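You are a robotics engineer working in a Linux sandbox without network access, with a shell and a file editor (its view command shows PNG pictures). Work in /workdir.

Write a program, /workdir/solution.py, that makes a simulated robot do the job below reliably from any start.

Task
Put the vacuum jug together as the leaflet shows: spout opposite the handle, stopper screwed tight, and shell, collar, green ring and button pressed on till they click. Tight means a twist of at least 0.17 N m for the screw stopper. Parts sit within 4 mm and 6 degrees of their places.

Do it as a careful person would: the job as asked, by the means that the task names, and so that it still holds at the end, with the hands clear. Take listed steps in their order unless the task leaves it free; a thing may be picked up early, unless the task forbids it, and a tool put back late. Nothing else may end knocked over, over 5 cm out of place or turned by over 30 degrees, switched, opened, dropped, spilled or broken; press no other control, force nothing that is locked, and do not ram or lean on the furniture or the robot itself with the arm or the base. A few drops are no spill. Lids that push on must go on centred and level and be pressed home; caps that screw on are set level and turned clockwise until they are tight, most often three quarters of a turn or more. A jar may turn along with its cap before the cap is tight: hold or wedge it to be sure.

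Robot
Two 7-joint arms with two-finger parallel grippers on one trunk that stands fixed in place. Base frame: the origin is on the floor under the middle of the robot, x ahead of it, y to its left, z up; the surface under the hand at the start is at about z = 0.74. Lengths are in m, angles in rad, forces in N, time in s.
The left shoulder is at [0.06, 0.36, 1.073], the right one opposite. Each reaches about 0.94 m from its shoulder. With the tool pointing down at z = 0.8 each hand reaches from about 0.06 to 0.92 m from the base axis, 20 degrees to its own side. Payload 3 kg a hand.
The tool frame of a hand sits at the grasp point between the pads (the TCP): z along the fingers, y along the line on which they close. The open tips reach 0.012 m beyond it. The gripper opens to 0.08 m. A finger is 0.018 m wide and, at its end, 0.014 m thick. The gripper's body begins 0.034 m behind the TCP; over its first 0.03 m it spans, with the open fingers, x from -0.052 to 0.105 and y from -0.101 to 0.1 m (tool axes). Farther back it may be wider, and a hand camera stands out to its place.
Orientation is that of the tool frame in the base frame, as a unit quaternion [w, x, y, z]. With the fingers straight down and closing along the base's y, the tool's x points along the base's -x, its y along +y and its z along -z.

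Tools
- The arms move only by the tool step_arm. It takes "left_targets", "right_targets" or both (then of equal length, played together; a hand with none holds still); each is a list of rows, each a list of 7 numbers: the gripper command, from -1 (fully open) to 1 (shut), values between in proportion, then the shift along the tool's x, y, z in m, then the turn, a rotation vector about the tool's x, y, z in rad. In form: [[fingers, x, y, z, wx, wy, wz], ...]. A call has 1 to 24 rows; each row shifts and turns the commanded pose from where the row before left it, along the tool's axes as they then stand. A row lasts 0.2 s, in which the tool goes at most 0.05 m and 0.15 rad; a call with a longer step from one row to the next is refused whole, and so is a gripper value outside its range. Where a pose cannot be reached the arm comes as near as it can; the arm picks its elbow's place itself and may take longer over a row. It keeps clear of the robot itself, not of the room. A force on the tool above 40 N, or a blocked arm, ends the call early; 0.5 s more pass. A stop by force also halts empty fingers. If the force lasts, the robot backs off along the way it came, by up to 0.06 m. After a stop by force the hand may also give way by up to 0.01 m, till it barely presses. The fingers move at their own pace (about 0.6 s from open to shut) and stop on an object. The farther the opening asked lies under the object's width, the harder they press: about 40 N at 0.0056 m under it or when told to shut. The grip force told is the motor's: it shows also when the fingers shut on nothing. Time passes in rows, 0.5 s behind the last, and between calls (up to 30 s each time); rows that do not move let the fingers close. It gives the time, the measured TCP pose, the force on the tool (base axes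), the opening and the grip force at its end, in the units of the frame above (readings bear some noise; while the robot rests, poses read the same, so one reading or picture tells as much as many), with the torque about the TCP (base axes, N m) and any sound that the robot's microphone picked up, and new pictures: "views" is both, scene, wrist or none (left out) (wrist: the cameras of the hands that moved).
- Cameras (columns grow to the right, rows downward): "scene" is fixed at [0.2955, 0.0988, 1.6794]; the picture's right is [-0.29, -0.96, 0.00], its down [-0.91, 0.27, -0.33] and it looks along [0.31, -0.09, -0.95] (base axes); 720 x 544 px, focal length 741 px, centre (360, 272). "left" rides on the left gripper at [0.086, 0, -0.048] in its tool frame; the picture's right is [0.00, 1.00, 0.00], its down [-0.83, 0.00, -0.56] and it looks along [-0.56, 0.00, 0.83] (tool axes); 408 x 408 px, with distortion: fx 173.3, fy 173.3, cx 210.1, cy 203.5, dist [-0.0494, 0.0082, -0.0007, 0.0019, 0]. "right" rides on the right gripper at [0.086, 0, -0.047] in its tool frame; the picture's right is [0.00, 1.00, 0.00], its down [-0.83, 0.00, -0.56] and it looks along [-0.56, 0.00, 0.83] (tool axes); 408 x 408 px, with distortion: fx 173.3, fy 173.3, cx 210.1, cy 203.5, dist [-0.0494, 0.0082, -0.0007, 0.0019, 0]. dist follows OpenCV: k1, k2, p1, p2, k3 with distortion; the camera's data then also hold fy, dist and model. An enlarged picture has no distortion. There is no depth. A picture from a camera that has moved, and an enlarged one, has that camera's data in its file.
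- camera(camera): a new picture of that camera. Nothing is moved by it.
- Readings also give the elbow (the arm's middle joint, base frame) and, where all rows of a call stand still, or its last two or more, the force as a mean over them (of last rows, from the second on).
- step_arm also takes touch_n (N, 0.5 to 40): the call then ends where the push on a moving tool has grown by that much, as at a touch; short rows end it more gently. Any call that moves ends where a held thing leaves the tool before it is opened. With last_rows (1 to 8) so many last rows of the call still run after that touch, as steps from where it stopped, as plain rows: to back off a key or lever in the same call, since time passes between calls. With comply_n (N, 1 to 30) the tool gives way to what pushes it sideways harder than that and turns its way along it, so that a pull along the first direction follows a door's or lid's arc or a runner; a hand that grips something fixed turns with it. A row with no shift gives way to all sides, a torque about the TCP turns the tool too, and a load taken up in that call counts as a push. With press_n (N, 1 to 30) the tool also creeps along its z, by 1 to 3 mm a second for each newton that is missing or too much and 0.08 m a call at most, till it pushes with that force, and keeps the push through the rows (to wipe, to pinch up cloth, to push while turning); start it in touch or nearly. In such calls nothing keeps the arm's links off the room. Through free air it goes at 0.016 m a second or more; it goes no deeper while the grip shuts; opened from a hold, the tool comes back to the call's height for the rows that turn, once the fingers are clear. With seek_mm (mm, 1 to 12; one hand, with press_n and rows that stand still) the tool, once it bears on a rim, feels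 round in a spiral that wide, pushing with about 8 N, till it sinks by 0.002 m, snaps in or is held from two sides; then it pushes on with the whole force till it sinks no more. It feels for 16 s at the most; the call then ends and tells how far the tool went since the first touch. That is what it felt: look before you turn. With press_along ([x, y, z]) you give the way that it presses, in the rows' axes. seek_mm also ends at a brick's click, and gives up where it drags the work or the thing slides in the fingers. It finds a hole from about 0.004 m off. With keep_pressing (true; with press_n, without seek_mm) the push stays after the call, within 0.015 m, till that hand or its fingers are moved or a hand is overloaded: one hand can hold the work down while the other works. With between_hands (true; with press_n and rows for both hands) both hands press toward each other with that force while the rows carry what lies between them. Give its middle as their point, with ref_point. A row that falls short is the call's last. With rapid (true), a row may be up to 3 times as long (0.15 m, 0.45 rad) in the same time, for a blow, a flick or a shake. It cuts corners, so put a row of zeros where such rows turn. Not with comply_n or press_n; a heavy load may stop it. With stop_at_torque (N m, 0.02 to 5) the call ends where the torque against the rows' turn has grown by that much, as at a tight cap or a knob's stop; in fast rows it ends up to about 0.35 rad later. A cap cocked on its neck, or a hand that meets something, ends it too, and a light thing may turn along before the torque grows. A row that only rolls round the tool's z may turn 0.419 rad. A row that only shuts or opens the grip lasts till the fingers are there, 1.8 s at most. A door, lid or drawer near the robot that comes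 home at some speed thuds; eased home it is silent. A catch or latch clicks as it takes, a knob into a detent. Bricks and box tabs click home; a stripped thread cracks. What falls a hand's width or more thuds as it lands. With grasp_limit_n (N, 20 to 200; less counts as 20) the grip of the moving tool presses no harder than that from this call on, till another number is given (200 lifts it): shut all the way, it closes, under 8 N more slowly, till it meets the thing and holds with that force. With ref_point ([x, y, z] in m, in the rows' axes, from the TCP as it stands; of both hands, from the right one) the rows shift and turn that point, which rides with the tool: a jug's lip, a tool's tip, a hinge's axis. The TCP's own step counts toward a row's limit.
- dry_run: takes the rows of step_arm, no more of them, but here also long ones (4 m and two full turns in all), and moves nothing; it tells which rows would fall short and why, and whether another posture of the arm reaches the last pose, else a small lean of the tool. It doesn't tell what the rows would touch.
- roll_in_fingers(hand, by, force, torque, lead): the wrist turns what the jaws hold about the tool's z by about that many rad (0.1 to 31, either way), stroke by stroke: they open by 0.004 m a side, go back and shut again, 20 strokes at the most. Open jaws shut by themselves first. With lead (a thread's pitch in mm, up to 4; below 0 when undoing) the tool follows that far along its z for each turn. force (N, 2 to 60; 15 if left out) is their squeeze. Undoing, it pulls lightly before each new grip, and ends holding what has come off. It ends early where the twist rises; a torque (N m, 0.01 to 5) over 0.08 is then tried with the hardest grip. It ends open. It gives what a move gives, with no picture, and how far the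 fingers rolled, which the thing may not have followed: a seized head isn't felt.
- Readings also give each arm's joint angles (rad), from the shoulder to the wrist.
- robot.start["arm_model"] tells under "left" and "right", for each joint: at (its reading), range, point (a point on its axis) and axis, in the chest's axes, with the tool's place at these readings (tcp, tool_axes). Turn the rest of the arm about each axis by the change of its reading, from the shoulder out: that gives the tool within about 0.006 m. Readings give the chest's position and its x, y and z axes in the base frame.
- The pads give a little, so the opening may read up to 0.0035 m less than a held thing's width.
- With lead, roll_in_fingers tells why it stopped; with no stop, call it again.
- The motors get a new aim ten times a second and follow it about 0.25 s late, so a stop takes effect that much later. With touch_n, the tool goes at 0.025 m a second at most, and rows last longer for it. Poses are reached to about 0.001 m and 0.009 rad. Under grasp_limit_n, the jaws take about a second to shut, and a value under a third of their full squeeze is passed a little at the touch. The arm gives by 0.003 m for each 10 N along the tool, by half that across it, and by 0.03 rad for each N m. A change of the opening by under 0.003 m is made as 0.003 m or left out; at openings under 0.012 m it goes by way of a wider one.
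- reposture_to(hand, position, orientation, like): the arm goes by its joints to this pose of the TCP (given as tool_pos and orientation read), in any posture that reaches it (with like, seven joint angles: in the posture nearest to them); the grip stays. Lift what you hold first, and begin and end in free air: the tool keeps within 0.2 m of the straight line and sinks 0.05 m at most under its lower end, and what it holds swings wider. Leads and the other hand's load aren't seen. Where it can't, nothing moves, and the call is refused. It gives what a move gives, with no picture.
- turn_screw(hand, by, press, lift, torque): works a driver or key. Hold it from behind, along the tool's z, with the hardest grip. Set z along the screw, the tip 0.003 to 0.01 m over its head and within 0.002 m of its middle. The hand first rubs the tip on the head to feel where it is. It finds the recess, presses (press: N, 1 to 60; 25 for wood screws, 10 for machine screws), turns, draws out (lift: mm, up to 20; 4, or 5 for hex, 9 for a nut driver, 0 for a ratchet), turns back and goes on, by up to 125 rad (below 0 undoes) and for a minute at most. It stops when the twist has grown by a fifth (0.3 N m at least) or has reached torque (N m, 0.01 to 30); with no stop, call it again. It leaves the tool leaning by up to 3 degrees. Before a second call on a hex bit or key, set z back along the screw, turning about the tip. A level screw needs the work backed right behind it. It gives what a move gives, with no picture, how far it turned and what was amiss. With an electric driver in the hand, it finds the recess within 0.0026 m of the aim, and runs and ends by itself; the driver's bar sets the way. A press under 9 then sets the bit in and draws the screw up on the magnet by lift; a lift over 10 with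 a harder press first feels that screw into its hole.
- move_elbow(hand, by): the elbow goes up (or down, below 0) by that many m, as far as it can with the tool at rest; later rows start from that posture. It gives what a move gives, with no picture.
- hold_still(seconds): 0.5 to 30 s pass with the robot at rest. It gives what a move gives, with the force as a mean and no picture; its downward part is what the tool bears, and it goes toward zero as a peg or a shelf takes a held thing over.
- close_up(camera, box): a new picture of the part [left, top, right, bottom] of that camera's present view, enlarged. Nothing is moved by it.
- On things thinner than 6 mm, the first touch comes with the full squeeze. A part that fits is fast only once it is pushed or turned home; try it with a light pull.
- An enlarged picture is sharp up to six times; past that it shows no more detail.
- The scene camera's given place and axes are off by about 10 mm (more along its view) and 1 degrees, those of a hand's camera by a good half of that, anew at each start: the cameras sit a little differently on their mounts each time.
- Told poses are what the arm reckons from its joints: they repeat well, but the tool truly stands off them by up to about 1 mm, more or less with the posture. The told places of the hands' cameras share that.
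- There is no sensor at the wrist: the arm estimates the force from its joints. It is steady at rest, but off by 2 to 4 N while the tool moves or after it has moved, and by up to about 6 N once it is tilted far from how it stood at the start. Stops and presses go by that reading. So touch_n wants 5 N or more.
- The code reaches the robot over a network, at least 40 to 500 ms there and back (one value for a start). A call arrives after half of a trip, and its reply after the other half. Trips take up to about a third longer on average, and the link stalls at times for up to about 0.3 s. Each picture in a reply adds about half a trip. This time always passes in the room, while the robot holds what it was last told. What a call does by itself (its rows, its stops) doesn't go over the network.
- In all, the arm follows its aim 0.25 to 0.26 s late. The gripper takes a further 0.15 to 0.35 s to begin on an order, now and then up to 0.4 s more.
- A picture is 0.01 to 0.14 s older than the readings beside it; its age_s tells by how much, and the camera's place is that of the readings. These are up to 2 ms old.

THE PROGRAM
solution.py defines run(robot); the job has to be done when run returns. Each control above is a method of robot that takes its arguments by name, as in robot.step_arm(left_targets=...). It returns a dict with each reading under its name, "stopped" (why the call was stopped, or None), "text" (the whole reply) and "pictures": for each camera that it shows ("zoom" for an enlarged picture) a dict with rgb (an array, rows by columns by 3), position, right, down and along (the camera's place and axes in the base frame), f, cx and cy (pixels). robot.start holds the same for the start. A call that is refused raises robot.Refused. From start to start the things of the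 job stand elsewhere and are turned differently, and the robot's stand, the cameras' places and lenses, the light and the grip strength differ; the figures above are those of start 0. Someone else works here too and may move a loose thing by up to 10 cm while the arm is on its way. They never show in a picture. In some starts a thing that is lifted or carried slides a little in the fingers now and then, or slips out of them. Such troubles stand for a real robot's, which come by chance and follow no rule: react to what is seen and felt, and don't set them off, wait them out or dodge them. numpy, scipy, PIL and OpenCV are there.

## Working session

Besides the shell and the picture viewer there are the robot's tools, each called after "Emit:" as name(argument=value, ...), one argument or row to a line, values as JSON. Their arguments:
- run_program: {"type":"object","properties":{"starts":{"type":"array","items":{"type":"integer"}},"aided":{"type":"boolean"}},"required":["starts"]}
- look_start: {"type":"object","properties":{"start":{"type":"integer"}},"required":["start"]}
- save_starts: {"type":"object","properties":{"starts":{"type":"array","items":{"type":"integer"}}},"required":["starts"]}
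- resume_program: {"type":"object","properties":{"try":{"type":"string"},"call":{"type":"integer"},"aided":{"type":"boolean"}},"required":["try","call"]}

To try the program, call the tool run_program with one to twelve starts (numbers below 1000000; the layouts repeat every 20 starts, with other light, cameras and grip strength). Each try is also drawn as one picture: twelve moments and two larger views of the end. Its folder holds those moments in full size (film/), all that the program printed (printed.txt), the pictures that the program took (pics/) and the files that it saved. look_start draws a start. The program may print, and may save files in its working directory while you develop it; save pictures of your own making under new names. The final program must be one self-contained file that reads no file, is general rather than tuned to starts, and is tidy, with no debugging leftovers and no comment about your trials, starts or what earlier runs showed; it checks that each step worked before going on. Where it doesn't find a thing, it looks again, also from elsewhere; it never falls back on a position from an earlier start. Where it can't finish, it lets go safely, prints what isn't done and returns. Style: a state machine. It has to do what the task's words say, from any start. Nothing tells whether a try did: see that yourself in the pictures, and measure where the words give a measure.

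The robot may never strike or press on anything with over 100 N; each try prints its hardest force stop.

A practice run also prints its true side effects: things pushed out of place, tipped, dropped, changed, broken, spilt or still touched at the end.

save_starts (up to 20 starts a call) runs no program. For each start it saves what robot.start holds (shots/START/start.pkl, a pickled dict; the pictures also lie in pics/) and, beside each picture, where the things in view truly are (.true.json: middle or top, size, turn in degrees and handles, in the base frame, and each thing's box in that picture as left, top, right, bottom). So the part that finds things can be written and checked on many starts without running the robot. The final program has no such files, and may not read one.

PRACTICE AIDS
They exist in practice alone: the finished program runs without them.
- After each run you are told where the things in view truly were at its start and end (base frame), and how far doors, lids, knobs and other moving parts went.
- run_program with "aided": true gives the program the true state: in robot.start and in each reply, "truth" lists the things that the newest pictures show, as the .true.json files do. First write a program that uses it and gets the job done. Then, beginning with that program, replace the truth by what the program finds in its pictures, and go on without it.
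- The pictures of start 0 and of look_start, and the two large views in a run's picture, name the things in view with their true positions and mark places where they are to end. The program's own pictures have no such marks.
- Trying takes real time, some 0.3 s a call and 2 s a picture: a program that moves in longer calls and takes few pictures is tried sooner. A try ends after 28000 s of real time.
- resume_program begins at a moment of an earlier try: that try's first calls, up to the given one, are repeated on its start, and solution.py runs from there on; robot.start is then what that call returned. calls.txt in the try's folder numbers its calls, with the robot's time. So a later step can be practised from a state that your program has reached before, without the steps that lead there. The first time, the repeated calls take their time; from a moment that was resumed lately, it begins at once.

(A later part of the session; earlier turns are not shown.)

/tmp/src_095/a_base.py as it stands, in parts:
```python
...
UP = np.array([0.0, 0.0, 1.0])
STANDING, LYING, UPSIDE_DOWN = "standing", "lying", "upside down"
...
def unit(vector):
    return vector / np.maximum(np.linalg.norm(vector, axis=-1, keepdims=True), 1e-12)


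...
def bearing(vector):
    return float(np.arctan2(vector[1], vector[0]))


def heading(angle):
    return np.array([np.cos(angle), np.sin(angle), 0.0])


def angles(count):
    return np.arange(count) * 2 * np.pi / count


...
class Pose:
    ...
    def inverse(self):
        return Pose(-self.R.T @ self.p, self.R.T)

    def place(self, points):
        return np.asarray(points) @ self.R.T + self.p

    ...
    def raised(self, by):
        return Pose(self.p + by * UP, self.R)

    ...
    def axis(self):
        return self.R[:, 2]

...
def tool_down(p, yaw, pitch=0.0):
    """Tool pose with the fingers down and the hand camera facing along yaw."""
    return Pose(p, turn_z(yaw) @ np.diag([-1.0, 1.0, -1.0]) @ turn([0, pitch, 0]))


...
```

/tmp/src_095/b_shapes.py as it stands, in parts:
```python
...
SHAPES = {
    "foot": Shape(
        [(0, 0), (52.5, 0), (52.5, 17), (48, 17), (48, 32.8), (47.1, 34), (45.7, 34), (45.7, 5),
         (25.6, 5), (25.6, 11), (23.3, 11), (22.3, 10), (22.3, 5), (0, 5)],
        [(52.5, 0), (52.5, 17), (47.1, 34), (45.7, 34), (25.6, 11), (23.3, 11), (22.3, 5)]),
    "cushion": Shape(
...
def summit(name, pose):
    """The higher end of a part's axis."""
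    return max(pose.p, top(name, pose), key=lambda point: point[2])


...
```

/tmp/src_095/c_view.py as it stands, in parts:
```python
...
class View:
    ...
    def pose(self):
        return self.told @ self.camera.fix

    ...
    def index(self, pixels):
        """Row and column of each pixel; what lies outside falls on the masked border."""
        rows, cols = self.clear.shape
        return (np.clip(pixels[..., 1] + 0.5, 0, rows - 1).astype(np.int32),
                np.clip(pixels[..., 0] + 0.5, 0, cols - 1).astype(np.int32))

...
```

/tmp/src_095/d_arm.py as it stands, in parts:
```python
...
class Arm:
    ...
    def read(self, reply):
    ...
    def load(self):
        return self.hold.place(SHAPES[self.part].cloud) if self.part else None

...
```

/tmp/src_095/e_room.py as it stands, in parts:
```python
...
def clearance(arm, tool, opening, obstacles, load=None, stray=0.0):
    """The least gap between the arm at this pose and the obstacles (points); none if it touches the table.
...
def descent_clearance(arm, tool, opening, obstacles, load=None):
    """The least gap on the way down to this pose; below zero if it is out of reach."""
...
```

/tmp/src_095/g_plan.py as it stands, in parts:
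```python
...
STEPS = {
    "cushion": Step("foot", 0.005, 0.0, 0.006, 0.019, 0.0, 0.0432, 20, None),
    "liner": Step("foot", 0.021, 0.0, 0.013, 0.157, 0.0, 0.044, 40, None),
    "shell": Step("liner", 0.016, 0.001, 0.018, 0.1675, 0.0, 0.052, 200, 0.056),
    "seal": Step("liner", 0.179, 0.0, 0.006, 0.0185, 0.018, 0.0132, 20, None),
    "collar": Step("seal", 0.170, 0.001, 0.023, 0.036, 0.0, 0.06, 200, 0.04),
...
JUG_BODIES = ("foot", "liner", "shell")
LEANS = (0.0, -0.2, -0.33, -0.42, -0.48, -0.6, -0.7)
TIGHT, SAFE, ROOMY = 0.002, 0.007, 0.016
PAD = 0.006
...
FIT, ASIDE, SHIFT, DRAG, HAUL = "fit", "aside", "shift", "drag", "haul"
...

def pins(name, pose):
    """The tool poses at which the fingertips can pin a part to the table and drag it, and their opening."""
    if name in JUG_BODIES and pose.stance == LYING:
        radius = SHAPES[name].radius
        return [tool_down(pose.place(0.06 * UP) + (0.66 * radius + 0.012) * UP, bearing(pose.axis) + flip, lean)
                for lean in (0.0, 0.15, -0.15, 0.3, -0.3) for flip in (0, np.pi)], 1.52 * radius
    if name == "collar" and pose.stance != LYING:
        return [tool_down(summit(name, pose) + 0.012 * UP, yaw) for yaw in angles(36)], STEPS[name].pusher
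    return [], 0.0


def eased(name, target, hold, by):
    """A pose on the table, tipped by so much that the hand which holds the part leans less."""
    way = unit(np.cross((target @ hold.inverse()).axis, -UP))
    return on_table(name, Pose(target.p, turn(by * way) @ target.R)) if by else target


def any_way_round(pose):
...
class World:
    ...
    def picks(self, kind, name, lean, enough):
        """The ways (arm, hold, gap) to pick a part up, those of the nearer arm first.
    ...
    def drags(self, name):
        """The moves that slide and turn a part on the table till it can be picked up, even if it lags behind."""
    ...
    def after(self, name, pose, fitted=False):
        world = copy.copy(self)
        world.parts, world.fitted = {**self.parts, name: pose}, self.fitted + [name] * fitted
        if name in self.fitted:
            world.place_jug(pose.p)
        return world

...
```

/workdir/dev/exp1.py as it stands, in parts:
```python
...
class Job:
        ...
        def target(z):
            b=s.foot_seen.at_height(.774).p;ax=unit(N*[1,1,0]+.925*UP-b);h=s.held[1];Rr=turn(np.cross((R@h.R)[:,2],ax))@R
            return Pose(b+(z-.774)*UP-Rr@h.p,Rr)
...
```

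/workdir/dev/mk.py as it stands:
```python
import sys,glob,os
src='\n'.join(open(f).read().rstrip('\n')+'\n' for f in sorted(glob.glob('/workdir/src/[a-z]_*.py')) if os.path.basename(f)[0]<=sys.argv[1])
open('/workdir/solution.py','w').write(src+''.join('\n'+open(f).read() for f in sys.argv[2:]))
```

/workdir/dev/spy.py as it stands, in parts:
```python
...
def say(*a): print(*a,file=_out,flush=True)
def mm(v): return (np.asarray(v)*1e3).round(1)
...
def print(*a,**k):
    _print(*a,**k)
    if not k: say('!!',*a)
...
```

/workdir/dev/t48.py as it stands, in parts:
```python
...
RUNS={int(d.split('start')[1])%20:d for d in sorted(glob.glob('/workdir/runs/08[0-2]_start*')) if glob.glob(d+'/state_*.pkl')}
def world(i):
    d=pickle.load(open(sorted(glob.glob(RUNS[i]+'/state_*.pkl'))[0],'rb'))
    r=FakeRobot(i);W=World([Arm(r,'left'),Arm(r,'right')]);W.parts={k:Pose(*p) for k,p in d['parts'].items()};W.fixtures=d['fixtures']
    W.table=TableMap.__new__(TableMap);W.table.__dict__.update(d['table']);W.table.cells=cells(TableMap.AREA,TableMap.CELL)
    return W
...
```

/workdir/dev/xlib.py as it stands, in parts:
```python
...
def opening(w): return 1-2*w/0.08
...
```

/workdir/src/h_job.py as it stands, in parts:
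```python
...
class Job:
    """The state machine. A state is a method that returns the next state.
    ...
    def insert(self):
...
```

```bash
cd /workdir && python3 - <<'E'
p='src/g_plan.py';s=open(p).read()
a=s.index('def pins(');b=s.index('def eased(')
s=s[:a]+'''def pins(name, pose):
    """The tool poses at which the fingertips can pin a part to the table and drag it, and their opening.

    A flat part is pinned near its rim by the edge of the shut fingers, with the hand leaning away.
    """
    radius = SHAPES[name].radius
    if pose.stance == LYING:
        return [tool_down(pose.place(0.06 * UP) + (0.66 * radius + 0.012) * UP, bearing(pose.axis) + flip, lean)
                for lean in (0.0, 0.15, -0.15, 0.3, -0.3) for flip in (0, np.pi) if name in JUG_BODIES], 1.52 * radius
    if name == "collar":
        return [tool_down(summit(name, pose) + 0.012 * UP, yaw) for yaw in angles(36)], STEPS[name].pusher
    return [tool_down(summit(name, pose) + np.sign(lean) * offset * heading(yaw), yaw, lean)
            @ Pose([0.009 * np.sign(lean), 0, -0.012])
            for offset in PIN_OFFSETS.get(name, ()) for lean in (-0.45, -0.55, 0.8, 0.95) for yaw in angles(24)], 0.0


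'''+s[b:]
s=s.replace('''TIGHT, SAFE, ROOMY =''','''PIN_OFFSETS = {"cushion": (0.007, 0.015), "seal": (0.017,), "ring": (0.018,), "button": (0.003,)}
TIGHT, SAFE, ROOMY =''')
open(p,'w').write(s)
E
cat > dev/t49.py <<'E'
from t48 import *
bad=pickle.load(open('/tmp/bad0.pkl','rb'))+pickle.load(open('/tmp/bad1.pkl','rb'))
bad.insert(0,(12,'cushion',np.array([.536,-.371,.74]),np.eye(3)))
for i,name,p,R in bad[int(sys.argv[1])::2]:
    W=world(i);p=Pose(p,R);V=W.after(name,p);V.parts={'foot':W.parts['foot'].raised(-1),name:p};t=time.time()
    for V.margin in (SAFE,TIGHT):
        m=next(V.drags(name),None)
        if m: break
    tools,o=pins(name,p);g=max([descent_clearance(a,x,o,V.fixtures) for a in V.arms for x in tools],default=-1)
    tool=m and p@m.hold.inverse()
    print(i,name,p.p,'wall %.0f'%(cKDTree(W.fixtures[:,:2]).query(p.p[:2])[0]*1e3),'best gap %.0f'%(g*1e3),m and ('margin',V.margin,'slide',m.target.p-p.p,'axis',tool.axis,'cam up %.1f'%tool.R[2,0]),'%.0fs'%(time.time()-t),flush=True)
E
cd dev; (timeout 560 python3 t49.py 0 > /tmp/a0 2>&1 & timeout 560 python3 t49.py 1 > /tmp/a1 2>&1; wait); cat /tmp/a0 /tmp/a1
```

```text
12 cushion [ 0.536 -0.371  0.74 ] wall 17 best gap 0 None 0s
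12 cushion [ 0.611 -0.29   0.74 ] wall 48 best gap 27 ('margin', 0.007, 'slide', array([0.049, 0.049, 0.   ]), 'axis', array([ 0.575, -0.575, -0.582]), 'cam up 0.8') 1s
16 collar [ 0.666 -0.2    0.74 ] wall 40 best gap 0 None 0s
16 collar [ 0.603 -0.268  0.74 ] wall 25 best gap 0 None 0s
16 collar [ 0.587 -0.244  0.74 ] wall 51 best gap 0 None 0s
1 button [ 0.628 -0.293  0.74 ] wall 44 best gap 5 ('margin', 0.002, 'slide', array([0.  , 0.07, 0.  ]), 'axis', array([ 0.186, -0.693, -0.697]), 'cam up 0.7') 0s
11 button [ 0.567 -0.327  0.74 ] wall 10 best gap 0 None 0s
11 button [ 0.627 -0.26   0.74 ] wall 52 best gap 12 ('margin', 0.007, 'slide', array([0.  , 0.07, 0.  ]), 'axis', array([ 0.359, -0.621, -0.697]), 'cam up 0.7') 0s
17 ring [ 0.603 -0.302  0.74 ] wall 32 best gap 10 ('margin', 0.007, 'slide', array([-0.049,  0.049,  0.   ]), 'axis', array([ 0.42 , -0.113, -0.9  ]), 'cam up -0.4') 0s
6 ring [ 0.772 -0.205  0.74 ] wall 41 best gap 17 ('margin', 0.007, 'slide', array([0.  , 0.07, 0.  ]), 'axis', array([ 0.507, -0.507, -0.697]), 'cam up 0.7') 0s
12 cushion [ 0.64  -0.316  0.74 ] wall 22 best gap 0 None 0s
16 collar [ 0.593 -0.256  0.74 ] wall 38 best gap 0 None 0s
16 collar [ 0.652 -0.19   0.74 ] wall 56 best gap 1 None 0s
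1 button [ 0.636 -0.29   0.74 ] wall 48 best gap 10 ('margin', 0.007, 'slide', array([-0.049,  0.049,  0.   ]), 'axis', array([ 0.407, -0.704, -0.582]), 'cam up 0.8') 0s
1 button [ 0.535 -0.373  0.74 ] wall 17 best gap 0 None 0s
11 button [ 0.631 -0.259  0.74 ] wall 48 best gap 10 ('margin', 0.007, 'slide', array([0.  , 0.07, 0.  ]), 'axis', array([ 0.575, -0.575, -0.582]), 'cam up 0.8') 0s
13 cushion [ 0.676 -0.25   0.74 ] wall 37 best gap 22 ('margin', 0.007, 'slide', array([0.049, 0.049, 0.   ]), 'axis', array([-0.   , -0.813, -0.582]), 'cam up 0.8') 1s
17 ring [ 0.64  -0.214  0.74 ] wall 31 best gap 14 ('margin', 0.007, 'slide', array([0.  , 0.07, 0.  ]), 'axis', array([-0.   , -0.435, -0.9  ]), 'cam up -0.4') 0s
```

```bash
cd /workdir/dev && cat > t50.py <<'E'
from t48 import *
import t48
for run in (RUNS[12],'/workdir/runs/098_start412'):
    t48.RUNS[12]=run;W=world(12);F=W.fixtures;F=F[(F[:,1]<-.3)&(F[:,0]<.6)&(np.abs(F[:,2]-.77)<.005)]
    print(run);print((F[np.argsort(F[:,1])][:,:2]*1e3).round().astype(int).tolist())
    p=Pose([.536,-.371,.74]);tools,o=pins('cushion',p)
    for a in W.arms:
        g=[(round(descent_clearance(a,x,o,W.fixtures)*1e3,1),round(clearance(a,x,o,W.fixtures)*1e3,1),x.axis.round(2).tolist()) for x in tools];print(a.side,sorted(g,key=lambda x:-x[1])[:4])
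E
python3 t50.py
```

```text
/workdir/runs/080_start212
[[553, -632], [553, -622], [553, -612], [553, -602], [553, -592], [553, -582], [553, -572], [553, -562], [548, -552], [548, -542], [533, -537], [533, -527], [533, -517], [533, -507], [533, -497], [533, -487], [533, -477], [533, -467], [533, -457], [533, -447], [533, -437], [533, -427], [533, -417], [538, -417], [543, -417], [548, -417], [548, -407], [548, -397], [553, -397], [553, -387], [553, -377], [553, -367], [553, -357], [553, -347], [558, -347], [558, -337], [563, -337], [568, -337], [573, -337], [578, -337], [583, -337], [588, -337], [593, -337], [598, -337]]
left [(-1000.0, 0.0, [0.43, 0.0, -0.9]), (-1000.0, 0.0, [0.42, 0.11, -0.9]), (-1000.0, 0.0, [0.38, 0.22, -0.9]), (-1000.0, 0.0, [0.31, 0.31, -0.9])]
right [(-1000.0, 0.0, [0.43, 0.0, -0.9]), (-1000.0, 0.0, [0.42, 0.11, -0.9]), (0.0, 0.0, [0.38, 0.22, -0.9]), (0.0, 0.0, [0.31, 0.31, -0.9])]
/workdir/runs/098_start412
[[553, -637], [593, -637], [598, -637], [583, -637], [568, -637], [573, -637], [578, -637], [563, -637], [588, -637], [553, -627], [553, -617], [553, -607], [553, -597], [553, -587], [553, -577], [553, -567], [553, -557], [553, -547], [538, -537], [533, -532], [533, -522], [533, -512], [533, -502], [533, -492], [533, -482], [533, -472], [533, -462], [533, -452], [543, -452], [538, -452], [548, -452], [548, -442], [548, -432], [548, -422], [553, -417], [553, -407], [553, -397], [553, -387], [553, -377], [553, -367], [553, -357], [558, -347], [553, -347]]
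left [(-1000.0, 2.2, [0.81, -0.0, -0.58]), (-1000.0, 0.0, [0.43, 0.0, -0.9]), (-1000.0, 0.0, [0.42, 0.11, -0.9]), (-1000.0, 0.0, [0.38, 0.22, -0.9])]
right [(-1000.0, 2.2, [0.81, -0.0, -0.58]), (-1000.0, 0.0, [0.43, 0.0, -0.9]), (-1000.0, 0.0, [0.42, 0.11, -0.9]), (0.0, 0.0, [0.38, 0.22, -0.9])]
```

```bash
cd /workdir && cat > dev/x46.py <<'E'

MOST_TIME=9000
_choose=Job.choose;_todo=None;_last=[]
def choose(s):
    global _todo
    w=s.world
    if _todo is None:
        odd=w.parts['foot'].p[1]>0.1
        _todo=[(n,l,k) for n in('cushion','ring','button','seal') for l,k in ([(-0.45,0),(0.8,0)] if odd else [(0.95,-1),(-0.55,-1)])]
    if s.doubtful: return s.examine
    if _last:
        n,a,b=_last.pop();say('   RESULT',n,'moved',mm(w.parts[n].p-a),'asked',mm(b-a),w.parts[n].stance)
    while _todo:
        n,l,k=_todo.pop(0);s.troubles=0
        global pins
        real=pins
        def some(name,pose):
            t,o=real(name,pose);t=t[-96:] if k else t[:96]
            return [x for x in t if abs(np.arcsin(x.R[2,0])-l)<.01],o
        pins=some;w.margin=SAFE
        ms=list(itertools.islice(w.drags(n),6));pins=real
        if ms:
            def away(m):
                t=w.parts[n]@m.hold.inverse();return -(m.target.p-w.parts[n].p)[:2]@unit(t.axis[:2])
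            m=s.move=max(ms,key=away);s.setbacks=0;_last.append((n,w.parts[n].p,m.target.p));say('   FORCED',n,l,k,'away %.0f'%(away(m)*1e3));return s.approach
        say('   no drag',n,l)
    return s.finish
choose.__name__='choose';Job.choose=choose
E
python3 dev/mk.py h dev/spy.py dev/x46.py
```

```text
(no output)
```

Emit:
run_program(
  starts=[403,402],
)

```text
start 403: the program ran to its end; ended at 701 s after 312 calls; force stops 3, the hardest at 40 N; side effects: none; picture: runs/099_start403/film.png
truly, at the start (base frame, m): jug foot middle [0.455, 0.156, 0.757], turned -115.0 degrees; liner cushion middle [0.491, 0.006, 0.748], turned -145.0 degrees; mirrored flask liner middle [0.592, 0.299, 0.822], turned -88.0 degrees; neck seal middle [0.611, -0.066, 0.747], turned -136.0 degrees; tea leaf basket middle [0.434, -0.219, 0.781], turned 3.0 degrees; steel jug shell middle [0.361, 0.377, 0.781], turned -129.0 degrees; spout collar middle [0.271, -0.076, 0.763], turned -78.0 degrees; screw stopper middle [0.374, 0.005, 0.762], turned 119.0 degrees; marker ring middle [0.378, -0.08, 0.745], turned -55.0 degrees; pouring button middle [0.273, 0.114, 0.751], turned 122.0 degrees; oval serving board middle [0.684, -0.41, 0.832], turned -90.0 degrees; oval serving board middle [0.626, -0.41, 0.832], turned -90.0 degrees; oval serving board middle [0.742, -0.41, 0.832], turned -90.0 degrees; oval serving board middle [0.568, -0.41, 0.832], turned -90.0 degrees; board holder middle [0.654, -0.41, 0.777], turned -90.0 degrees; jug leaflet middle [0.813, 0.021, 0.873], turned -89.0 degrees
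truly, at the end (base frame, m): jug foot middle [0.455, 0.156, 0.757], turned -115.0 degrees; liner cushion middle [0.491, -0.007, 0.748], turned -147.0 degrees; mirrored flask liner middle [0.592, 0.299, 0.822], turned -88.0 degrees; neck seal middle [0.619, -0.06, 0.747], turned -129.0 degrees; tea leaf basket middle [0.434, -0.219, 0.781], turned 3.0 degrees; steel jug shell middle [0.361, 0.377, 0.781], turned -129.0 degrees; spout collar middle [0.271, -0.076, 0.763], turned -78.0 degrees; screw stopper middle [0.374, 0.005, 0.762], turned 119.0 degrees; marker ring middle [0.383, -0.082, 0.745], turned -55.0 degrees; pouring button middle [0.283, 0.105, 0.753], turned 113.0 degrees; oval serving board middle [0.568, -0.41, 0.832], turned -90.0 degrees
Not done: the cushion is not fitted.
Not done: the liner is not fitted.
Not done: the shell is not fitted.
Not done: the seal is not fitted.
Not done: the collar is not fitted.
Not done: the basket is not fitted.
Not done: the stopper is not fitted.
Not done: the ring is not fitted.
Not done: the button is not fitted.
calls 312 MB 313

start 402: the program ran to its end; ended at 147 s after 75 calls; force stops 0; side effects: none; picture: runs/099_start402/film.png
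truly, at the start (base frame, m): jug foot middle [0.514, 0.07, 0.757], turned -94.0 degrees; liner cushion middle [0.59, 0.192, 0.748], turned -89.0 degrees; mirrored flask liner middle [0.639, 0.284, 0.822], turned 173.0 degrees; neck seal middle [0.649, 0.009, 0.747], turned 31.0 degrees; tea leaf basket middle [0.63, -0.142, 0.781], turned -138.0 degrees; steel jug shell middle [0.335, 0.266, 0.781], turned -28.0 degrees; spout collar middle [0.516, -0.076, 0.763], turned 125.0 degrees; screw stopper middle [0.378, 0.038, 0.762], turned -166.0 degrees; marker ring middle [0.426, -0.2, 0.745], turned 109.0 degrees; pouring button middle [0.603, -0.064, 0.751], turned -112.0 degrees; oval serving board middle [0.618, -0.46, 0.832], turned -90.0 degrees; oval serving board middle [0.676, -0.46, 0.832], turned -90.0 degrees; oval serving board middle [0.734, -0.46, 0.832], turned -90.0 degrees; oval serving board middle [0.792, -0.46, 0.832], turned -90.0 degrees; board holder middle [0.704, -0.46, 0.777], turned -90.0 degrees; jug leaflet middle [0.826, -0.054, 0.873], turned -96.0 degrees
truly, at the end (base frame, m): jug foot middle [0.514, 0.07, 0.757], turned -94.0 degrees; liner cushion middle [0.59, 0.192, 0.748], turned -89.0 degrees; mirrored flask liner middle [0.639, 0.284, 0.822], turned 173.0 degrees; neck seal middle [0.649, 0.009, 0.747], turned 31.0 degrees; tea leaf basket middle [0.63, -0.142, 0.781], turned -138.0 degrees; steel jug shell middle [0.335, 0.266, 0.781], turned -28.0 degrees; spout collar middle [0.516, -0.076, 0.763], turned 125.0 degrees; screw stopper middle [0.378, 0.038, 0.762], turned -166.0 degrees; marker ring middle [0.426, -0.2, 0.745], turned 109.0 degrees; pouring button middle [0.603, -0.064, 0.751], turned -112.0 degrees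; oval serving board middle [0.618, -0.46, 0.832], turned -90.0 degrees
Not done: the cushion is not fitted.
Not done: the liner is not fitted.
Not done: the shell is not fitted.
Not done: the seal is not fitted.
Not done: the collar is not fitted.
Not done: the basket is not fitted.
Not done: the stopper is not fitted.
Not done: the ring is not fitted.
Not done: the button is not fitted.
calls 75 MB 315
```

```bash
cd /workdir && for r in runs/099_*; do echo $r; grep -E "FORCED|RESULT|no drag|!!|descend|#|measure" $r/log.txt | cut -c1-170 | head -70; done
```

```text
runs/099_start402
   no drag cushion 0.95
   no drag cushion -0.55
   no drag ring 0.95
   no drag ring -0.55
   no drag button 0.95
   no drag button -0.55
   no drag seal 0.95
   no drag seal -0.55
!! Not done: the cushion is not fitted.
!! Not done: the liner is not fitted.
!! Not done: the shell is not fitted.
!! Not done: the seal is not fitted.
!! Not done: the collar is not fitted.
!! Not done: the basket is not fitted.
!! Not done: the stopper is not fitted.
!! Not done: the ring is not fitted.
!! Not done: the button is not fitted.
runs/099_start403
   FORCED cushion -0.45 0 away 49
   measure cushion [-0.5  0.4  0.1] z0.1 tilt 0.000 q 0.94 0.94 0.86 0.93 0.81 v27
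      # 82 touch z31.1 F2.2 w0.0
   descend 35.8 short 0.4 F2.2
      # 83 ['stopped in row 11 (right hand): the force on the tool passed its limit at 40 N (the readings are from after the stop)'] z30.6 F1.1 w4.2
   RESULT cushion moved [-11.6 -12.5   0. ] asked [-49.5 -49.5   0. ] standing
   FORCED cushion 0.8 0 away 0
   measure cushion [1.4 1.1 1.5] z1.5 tilt 0.000 q 0.97 0.97 0.60 0.98 0.98 v37
   descend 35.0 short 0.7 F0.4
      # 118 ['stopped in row 12 (left hand): the force on the tool passed its limit at 40 N (the readings are from after the stop)'] z30.5 F0.1 w10.1
   RESULT cushion moved [11.6 -0.4 -0. ] asked [70.  0.  0.] standing
   FORCED ring -0.45 0 away 70
   measure ring [1.3 1.3 0.3] z0.3 tilt 0.000 q 0.97 0.97 0.84 0.97 0.84 v47
   descend 34.7 short 0.8 F-1.6
   RESULT ring moved [ 4.8 -2.  -0. ] asked [70.  0.  0.] standing
   no drag ring 0.8
   FORCED button -0.45 0 away 0
   measure button [-0.7 -1.1  0.4] z0.4 tilt 0.000 q 0.95 0.95 0.58 0.95 0.74 v57
   descend 35.1 short 0.1 F4.9
   RESULT button moved [0.8 0.8 0. ] asked [0. 0. 0.] standing
   FORCED button 0.8 0 away 18
   measure button [-0.6  1.4 -0.5] z-0.5 tilt 0.000 q 0.96 0.96 0.64 0.96 0.82 v67
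      # 216 touch z36.3 F2.1 w0.0
   descend 35.0 short 0.4 F2.1
   RESULT button moved [  9.1 -11.4  -0. ] asked [ 49.5 -49.5   0. ] standing
   FORCED seal -0.45 0 away 68
   measure seal [1.3 1.8 0.2] z0.2 tilt 0.000 q 0.97 0.97 0.91 0.97 0.90 v77
   descend 34.9 short 0.3 F0.0
   RESULT seal moved [0.6 1.  0. ] asked [-70.   0.   0.] standing
   FORCED seal 0.8 0 away 18
   measure seal [-0.2 -0.   1.2] z1.2 tilt 0.000 q 0.56 0.94 0.92 v87
   descend 34.7 short 0.5 F2.1
      # 287 ['stopped in row 9 (right hand): the force on the tool passed its limit at 40 N (the readings are from after the stop)'] z25.2 F1.0 w0.6
   RESULT seal moved [ 7.  5. -0.] asked [ 0. 70.  0.] standing
!! Not done: the cushion is not fitted.
!! Not done: the liner is not fitted.
!! Not done: the shell is not fitted.
!! Not done: the seal is not fitted.
!! Not done: the collar is not fitted.
!! Not done: the basket is not fitted.
!! Not done: the stopper is not fitted.
!! Not done: the ring is not fitted.
!! Not done: the button is not fitted.
```

```bash
cd /workdir && cp /tmp/src_095/g_plan.py src/g_plan.py && python3 dev/mk.py h && cmp solution.py /tmp/final_097.py && echo same && cat > dev/t51.py <<'E'
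from t48 import *
bad=pickle.load(open('/tmp/bad0.pkl','rb'))+pickle.load(open('/tmp/bad1.pkl','rb'))
bad.insert(0,(12,'cushion',np.array([.536,-.371,.74]),np.eye(3)))
for i,name,p,R in bad[int(sys.argv[1])::2]:
    W=world(i);p=Pose(p,R);V=W.after(name,p);V.parts={'foot':W.parts['foot'].raised(-1),name:p};V.margin=TIGHT
    out=[]
    for lean in (0.3,0.5,0.65,0.8):
        out.append('%.2f:%.0f'%(lean,1e3*max([g for _,_,g in V.picks(ASIDE,name,lean,ROOMY)],default=0)))
    print(i,name,p.p,'wall %.0f'%(cKDTree(W.fixtures[:,:2]).query(p.p[:2])[0]*1e3),*out,flush=True)
E
cd dev; (timeout 560 python3 t51.py 0 > /tmp/a0 2>&1 & timeout 560 python3 t51.py 1 > /tmp/a1 2>&1; wait); cat /tmp/a0 /tmp/a1
```

```text
same
12 cushion [ 0.536 -0.371  0.74 ] wall 17 0.30:0 0.50:0 0.65:0 0.80:0
12 cushion [ 0.611 -0.29   0.74 ] wall 48 0.30:0 0.50:0 0.65:0 0.80:4
16 collar [ 0.666 -0.2    0.74 ] wall 40 0.30:0 0.50:0 0.65:0 0.80:0
16 collar [ 0.603 -0.268  0.74 ] wall 25 0.30:0 0.50:0 0.65:0 0.80:0
16 collar [ 0.587 -0.244  0.74 ] wall 51 0.30:0 0.50:0 0.65:0 0.80:0
1 button [ 0.628 -0.293  0.74 ] wall 44 0.30:0 0.50:0 0.65:0 0.80:5
11 button [ 0.567 -0.327  0.74 ] wall 10 0.30:0 0.50:0 0.65:0 0.80:0
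11 button [ 0.627 -0.26   0.74 ] wall 52 0.30:0 0.50:0 0.65:0 0.80:7
17 ring [ 0.603 -0.302  0.74 ] wall 32 0.30:0 0.50:0 0.65:0 0.80:0
6 ring [ 0.772 -0.205  0.74 ] wall 41 0.30:0 0.50:0 0.65:3 0.80:9
12 cushion [ 0.64  -0.316  0.74 ] wall 22 0.30:0 0.50:0 0.65:0 0.80:0
16 collar [ 0.593 -0.256  0.74 ] wall 38 0.30:0 0.50:0 0.65:0 0.80:0
16 collar [ 0.652 -0.19   0.74 ] wall 56 0.30:0 0.50:0 0.65:0 0.80:0
1 button [ 0.636 -0.29   0.74 ] wall 48 0.30:0 0.50:0 0.65:0 0.80:3
1 button [ 0.535 -0.373  0.74 ] wall 17 0.30:0 0.50:0 0.65:0 0.80:0
11 button [ 0.631 -0.259  0.74 ] wall 48 0.30:0 0.50:0 0.65:0 0.80:6
13 cushion [ 0.676 -0.25   0.74 ] wall 37 0.30:0 0.50:0 0.65:0 0.80:0
17 ring [ 0.64  -0.214  0.74 ] wall 31 0.30:0 0.50:0 0.65:0 0.80:0
```

Emit:
run_program(
  starts=[416,417,418,419,420,421],
)

```text
start 416: the program ran to its end; ended at 1342 s after 693 calls; force stops 0; side effects: vj seal is still touched; picture: runs/100_start416/film.png
truly, at the start (base frame, m): jug foot middle [0.557, 0.07, 0.757], turned -167.0 degrees; liner cushion middle [0.33, 0.073, 0.748], turned -135.0 degrees; mirrored flask liner middle [0.607, 0.232, 0.822], turned 16.0 degrees; neck seal middle [0.434, 0.086, 0.747], turned 150.0 degrees; tea leaf basket middle [0.395, -0.234, 0.781], turned 26.0 degrees; steel jug shell middle [0.44, 0.312, 0.781], turned -83.0 degrees; spout collar middle [0.617, -0.23, 0.763], turned -152.0 degrees; screw stopper middle [0.596, -0.076, 0.762], turned 88.0 degrees; marker ring middle [0.484, -0.053, 0.745], turned 30.0 degrees; pouring button middle [0.469, -0.129, 0.751], turned 23.0 degrees; oval serving board middle [0.618, -0.46, 0.832], turned -90.0 degrees; oval serving board middle [0.676, -0.46, 0.832],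 turned -90.0 degrees; oval serving board middle [0.734, -0.46, 0.832], turned -90.0 degrees; board holder middle [0.704, -0.46, 0.777], turned -90.0 degrees; oval serving board middle [0.792, -0.46, 0.832], turned -90.0 degrees; jug leaflet middle [0.836, -0.021, 0.873], turned -102.0 degrees
truly, at the end (base frame, m): jug foot middle [0.557, 0.069, 0.757], turned 170.0 degrees; mirrored flask liner middle [0.557, 0.068, 0.843], turned -27.0 degrees; neck seal middle [0.091, -0.081, 0.147], turned -65.0 degrees; tea leaf basket middle [0.556, 0.068, 0.916], turned 23.0 degrees; steel jug shell middle [0.576, 0.085, 0.84], turned -139.0 degrees; spout collar middle [0.55, 0.062, 0.934], turned -138.0 degrees; screw stopper middle [0.557, 0.069, 0.96], turned 46.0 degrees; marker ring middle [0.557, 0.069, 0.98], turned 33.0 degrees; pouring button middle [0.557, 0.069, 0.984], turned 22.0 degrees; oval serving board middle [0.618, -0.46, 0.832], turned -90.0 degrees
aim: the jug is no longer where it was
aim: the jug is no longer where it was
aim: the jug is no longer where it was
seek_jug: the collar has left the fingers
examine: the collar is not where it was thought to be
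examine: the collar is not where it was thought to be
The jug is put together.

start 417: the program ran to its end; ended at 946 s after 502 calls; force stops 0; side effects: none; picture: runs/100_start417/film.png
truly, at the start (base frame, m): jug foot middle [0.667, 0.153, 0.757], turned -67.0 degrees; liner cushion middle [0.552, 0.068, 0.748], turned -24.0 degrees; mirrored flask liner middle [0.673, 0.306, 0.822], turned -51.0 degrees; neck seal middle [0.657, -0.129, 0.747], turned -110.0 degrees; tea leaf basket middle [0.45, -0.174, 0.781], turned -83.0 degrees; steel jug shell middle [0.495, 0.261, 0.781], turned 170.0 degrees; spout collar middle [0.558, -0.064, 0.763], turned 61.0 degrees; screw stopper middle [0.409, 0.003, 0.762], turned 4.0 degrees; marker ring middle [0.558, -0.242, 0.745], turned 44.0 degrees; pouring button middle [0.378, 0.134, 0.751], turned -122.0 degrees; oval serving board middle [0.668, -0.41, 0.832], turned -90.0 degrees; oval serving board middle [0.726, -0.41, 0.832], turned -90.0 degrees; oval serving board middle [0.784, -0.41, 0.832], turned -90.0 degrees; board holder middle [0.754, -0.41, 0.777], turned -90.0 degrees
truly, at the end (base frame, m): jug foot middle [0.667, 0.151, 0.757], turned -89.0 degrees; liner cushion middle [0.668, 0.151, 0.753], turned 114.0 degrees; mirrored flask liner middle [0.667, 0.152, 0.843], turned -93.0 degrees; neck seal middle [0.667, 0.152, 0.926], turned 7.0 degrees; tea leaf basket middle [0.667, 0.152, 0.924], turned -67.0 degrees; steel jug shell middle [0.656, 0.173, 0.84], turned -62.0 degrees; spout collar middle [0.672, 0.143, 0.934], turned -62.0 degrees; screw stopper middle [0.667, 0.151, 0.96], turned 1.0 degrees; marker ring middle [0.667, 0.151, 0.98], turned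 44.0 degrees; pouring button middle [0.667, 0.151, 0.984], turned -102.0 degrees
approach: the liner is no longer where it was
The jug is put together.

start 418: the program ran to its end; ended at 801 s after 557 calls; force stops 0; side effects: none; picture: runs/100_start418/film.png
truly, at the start (base frame, m): jug foot middle [0.46, -0.024, 0.757], turned 168.0 degrees; liner cushion middle [0.428, -0.173, 0.748], turned 87.0 degrees; mirrored flask liner middle [0.499, 0.178, 0.822], turned -17.0 degrees; neck seal middle [0.555, -0.284, 0.747], turned 174.0 degrees; tea leaf basket middle [0.361, -0.205, 0.781], turned 11.0 degrees; steel jug shell middle [0.355, 0.203, 0.781], turned 174.0 degrees; spout collar middle [0.535, -0.162, 0.763], turned 125.0 degrees; screw stopper middle [0.299, 0.056, 0.762], turned 26.0 degrees; marker ring middle [0.331, -0.285, 0.745], turned -70.0 degrees; pouring button middle [0.252, -0.238, 0.751], turned -41.0 degrees; oval serving board middle [0.568, -0.56, 0.832], turned -90.0 degrees; oval serving board middle [0.626, -0.56, 0.832], turned -90.0 degrees; oval serving board middle [0.684, -0.56, 0.832], turned -90.0 degrees; jug leaflet middle [0.821, -0.071, 0.873], turned -82.0 degrees; board holder middle [0.654, -0.56, 0.777], turned -90.0 degrees; oval serving board middle [0.742, -0.56, 0.832], turned -90.0 degrees
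truly, at the end (base frame, m): jug foot middle [0.461, -0.024, 0.757], turned 126.0 degrees; liner cushion middle [0.461, -0.025, 0.753], turned 65.0 degrees; mirrored flask liner middle [0.461, -0.024, 0.843], turned -79.0 degrees; neck seal middle [0.461, -0.024, 0.926], turned 112.0 degrees; tea leaf basket middle [0.461, -0.024, 0.924], turned -10.0 degrees; steel jug shell middle [0.483, -0.014, 0.84], turned -156.0 degrees; spout collar middle [0.451, -0.028, 0.934], turned -156.0 degrees; screw stopper middle [0.461, -0.024, 0.96], turned -16.0 degrees; marker ring middle [0.461, -0.024, 0.98], turned -50.0 degrees; pouring button middle [0.461, -0.024, 0.985], turned -141.0 degrees; oval serving board middle [0.568, -0.56, 0.832], turned -90.0 degrees; oval serving board middle [0.626, -0.56, 0.832], turned -90.0 degrees; oval serving board middle [0.684, -0.56, 0.832], turned -90.0 degrees
The jug is put together.

start 419: the program ran to its end; ended at 821 s after 571 calls; force stops 0; side effects: none; picture: runs/100_start419/film.png
truly, at the start (base frame, m): jug foot middle [0.325, 0.011, 0.757], turned 157.0 degrees; liner cushion middle [0.462, -0.075, 0.748], turned -171.0 degrees; mirrored flask liner middle [0.466, 0.038, 0.822], turned 16.0 degrees; neck seal middle [0.595, -0.008, 0.747], turned -109.0 degrees; tea leaf basket middle [0.498, -0.255, 0.781], turned 157.0 degrees; steel jug shell middle [0.39, 0.21, 0.781], turned 171.0 degrees; spout collar middle [0.383, -0.203, 0.763], turned -103.0 degrees; screw stopper middle [0.494, -0.163, 0.762], turned 72.0 degrees; marker ring middle [0.359, -0.11, 0.745], turned 95.0 degrees; pouring button middle [0.416, -0.29, 0.751], turned -30.0 degrees; jug leaflet middle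 [0.751, -0.017, 0.873], turned -93.0 degrees; oval serving board middle [0.568, -0.51, 0.832], turned -90.0 degrees; oval serving board middle [0.626, -0.51, 0.832], turned -90.0 degrees; oval serving board middle [0.684, -0.51, 0.832], turned -90.0 degrees; board holder middle [0.654, -0.51, 0.777], turned -90.0 degrees; oval serving board middle [0.742, -0.51, 0.832], turned -90.0 degrees
truly, at the end (base frame, m): jug foot middle [0.325, 0.012, 0.757], turned 74.0 degrees; steel jug shell middle [0.347, 0.024, 0.84], turned -152.0 degrees; spout collar middle [0.316, 0.007, 0.934], turned -151.0 degrees; screw stopper middle [0.325, 0.012, 0.96], turned 29.0 degrees; marker ring middle [0.325, 0.012, 0.98], turned 76.0 degrees; pouring button middle [0.325, 0.012, 0.984], turned -27.0 degrees; oval serving board middle [0.568, -0.51, 0.832], turned -90.0 degrees; oval serving board middle [0.626, -0.51, 0.832], turned -90.0 degrees; oval serving board middle [0.684, -0.51, 0.832], turned -90.0 degrees
pick: the fingers have missed the button
The jug is put together.

start 420: the program ran to its end; ended at 883 s after 548 calls; force stops 0; side effects: none; picture: runs/100_start420/film.png
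truly, at the start (base frame, m): jug foot middle [0.626, 0.015, 0.757], turned -93.0 degrees; liner cushion middle [0.533, -0.083, 0.748], turned -13.0 degrees; mirrored flask liner middle [0.714, 0.221, 0.822], turned -39.0 degrees; neck seal middle [0.466, 0.047, 0.747], turned 33.0 degrees; tea leaf basket middle [0.677, -0.077, 0.781], turned 84.0 degrees; steel jug shell middle [0.554, 0.229, 0.781], turned -96.0 degrees; spout collar middle [0.57, -0.178, 0.763], turned -103.0 degrees; screw stopper middle [0.376, 0.086, 0.762], turned 160.0 degrees; marker ring middle [0.474, -0.192, 0.745], turned 4.0 degrees; pouring button middle [0.619, -0.075, 0.751], turned 175.0 degrees; oval serving board middle [0.668, -0.51, 0.832], turned -90.0 degrees; jug leaflet middle [0.847, -0.083, 0.873], turned -94.0 degrees; oval serving board middle [0.726, -0.51, 0.832], turned -90.0 degrees; oval serving board middle [0.784, -0.51, 0.832], turned -90.0 degrees; board holder middle [0.754, -0.51, 0.777], turned -90.0 degrees; oval serving board middle [0.842, -0.51, 0.832], turned -90.0 degrees
truly, at the end (base frame, m): jug foot middle [0.628, 0.016, 0.757], turned -115.0 degrees; neck seal middle [0.628, 0.017, 0.926], turned 9.0 degrees; tea leaf basket middle [0.628, 0.017, 0.924], turned 83.0 degrees; steel jug shell middle [0.635, 0.04, 0.84], turned -106.0 degrees; spout collar middle [0.625, 0.007, 0.934], turned -106.0 degrees; screw stopper middle [0.628, 0.016, 0.96], turned 158.0 degrees; marker ring middle [0.628, 0.016, 0.98], turned 24.0 degrees; pouring button middle [0.628, 0.016, 0.984], turned -44.0 degrees; oval serving board middle [0.668, -0.51, 0.832], turned -90.0 degrees
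approach: the collar is no longer where it was
The jug is put together.

start 421: the program ran to its end; ended at 927 s after 565 calls; force stops 0; side effects: none; picture: runs/100_start421/film.png
truly, at the start (base frame, m): jug foot middle [0.324, -0.055, 0.757], turned 61.0 degrees; liner cushion middle [0.53, 0.083, 0.748], turned 151.0 degrees; mirrored flask liner middle [0.599, 0.24, 0.822], turned -16.0 degrees; neck seal middle [0.575, -0.079, 0.747], turned 168.0 degrees; tea leaf basket middle [0.416, -0.197, 0.781], turned 159.0 degrees; steel jug shell middle [0.371, 0.162, 0.781], turned 72.0 degrees; spout collar middle [0.472, -0.087, 0.763], turned -145.0 degrees; screw stopper middle [0.304, -0.266, 0.762], turned 76.0 degrees; marker ring middle [0.452, 0.013, 0.745], turned 79.0 degrees; pouring button middle [0.569, -0.283, 0.751], turned 155.0 degrees; oval serving board middle [0.568, -0.51, 0.832], turned -90.0 degrees; oval serving board middle [0.626, -0.51, 0.832], turned -90.0 degrees; oval serving board middle [0.684, -0.51, 0.832], turned -90.0 degrees; board holder middle [0.654, -0.51, 0.777], turned -90.0 degrees; oval serving board middle [0.742, -0.51, 0.832], turned -90.0 degrees; jug leaflet middle [0.794, -0.012, 0.873], turned -89.0 degrees
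truly, at the end (base frame, m): jug foot middle [0.326, -0.054, 0.757], turned 0.0 degrees; liner cushion middle [0.326, -0.055, 0.753], turned -151.0 degrees; mirrored flask liner middle [0.325, -0.054, 0.843], turned -117.0 degrees; neck seal middle [0.326, -0.054, 0.926], turned 126.0 degrees; tea leaf basket middle [0.326, -0.054, 0.924], turned 77.0 degrees; steel jug shell middle [0.336, -0.032, 0.84], turned -116.0 degrees; spout collar middle [0.321, -0.063, 0.934], turned -115.0 degrees; screw stopper middle [0.326, -0.054, 0.96], turned 14.0 degrees; marker ring middle [0.326, -0.054, 0.98], turned -161.0 degrees; pouring button middle [0.326, -0.054, 0.984], turned -65.0 degrees; oval serving board middle [0.568, -0.51, 0.832], turned -90.0 degrees; oval serving board middle [0.626, -0.51, 0.832], turned -90.0 degrees; oval serving board middle [0.684, -0.51, 0.832], turned -90.0 degrees
The jug is put together.
```

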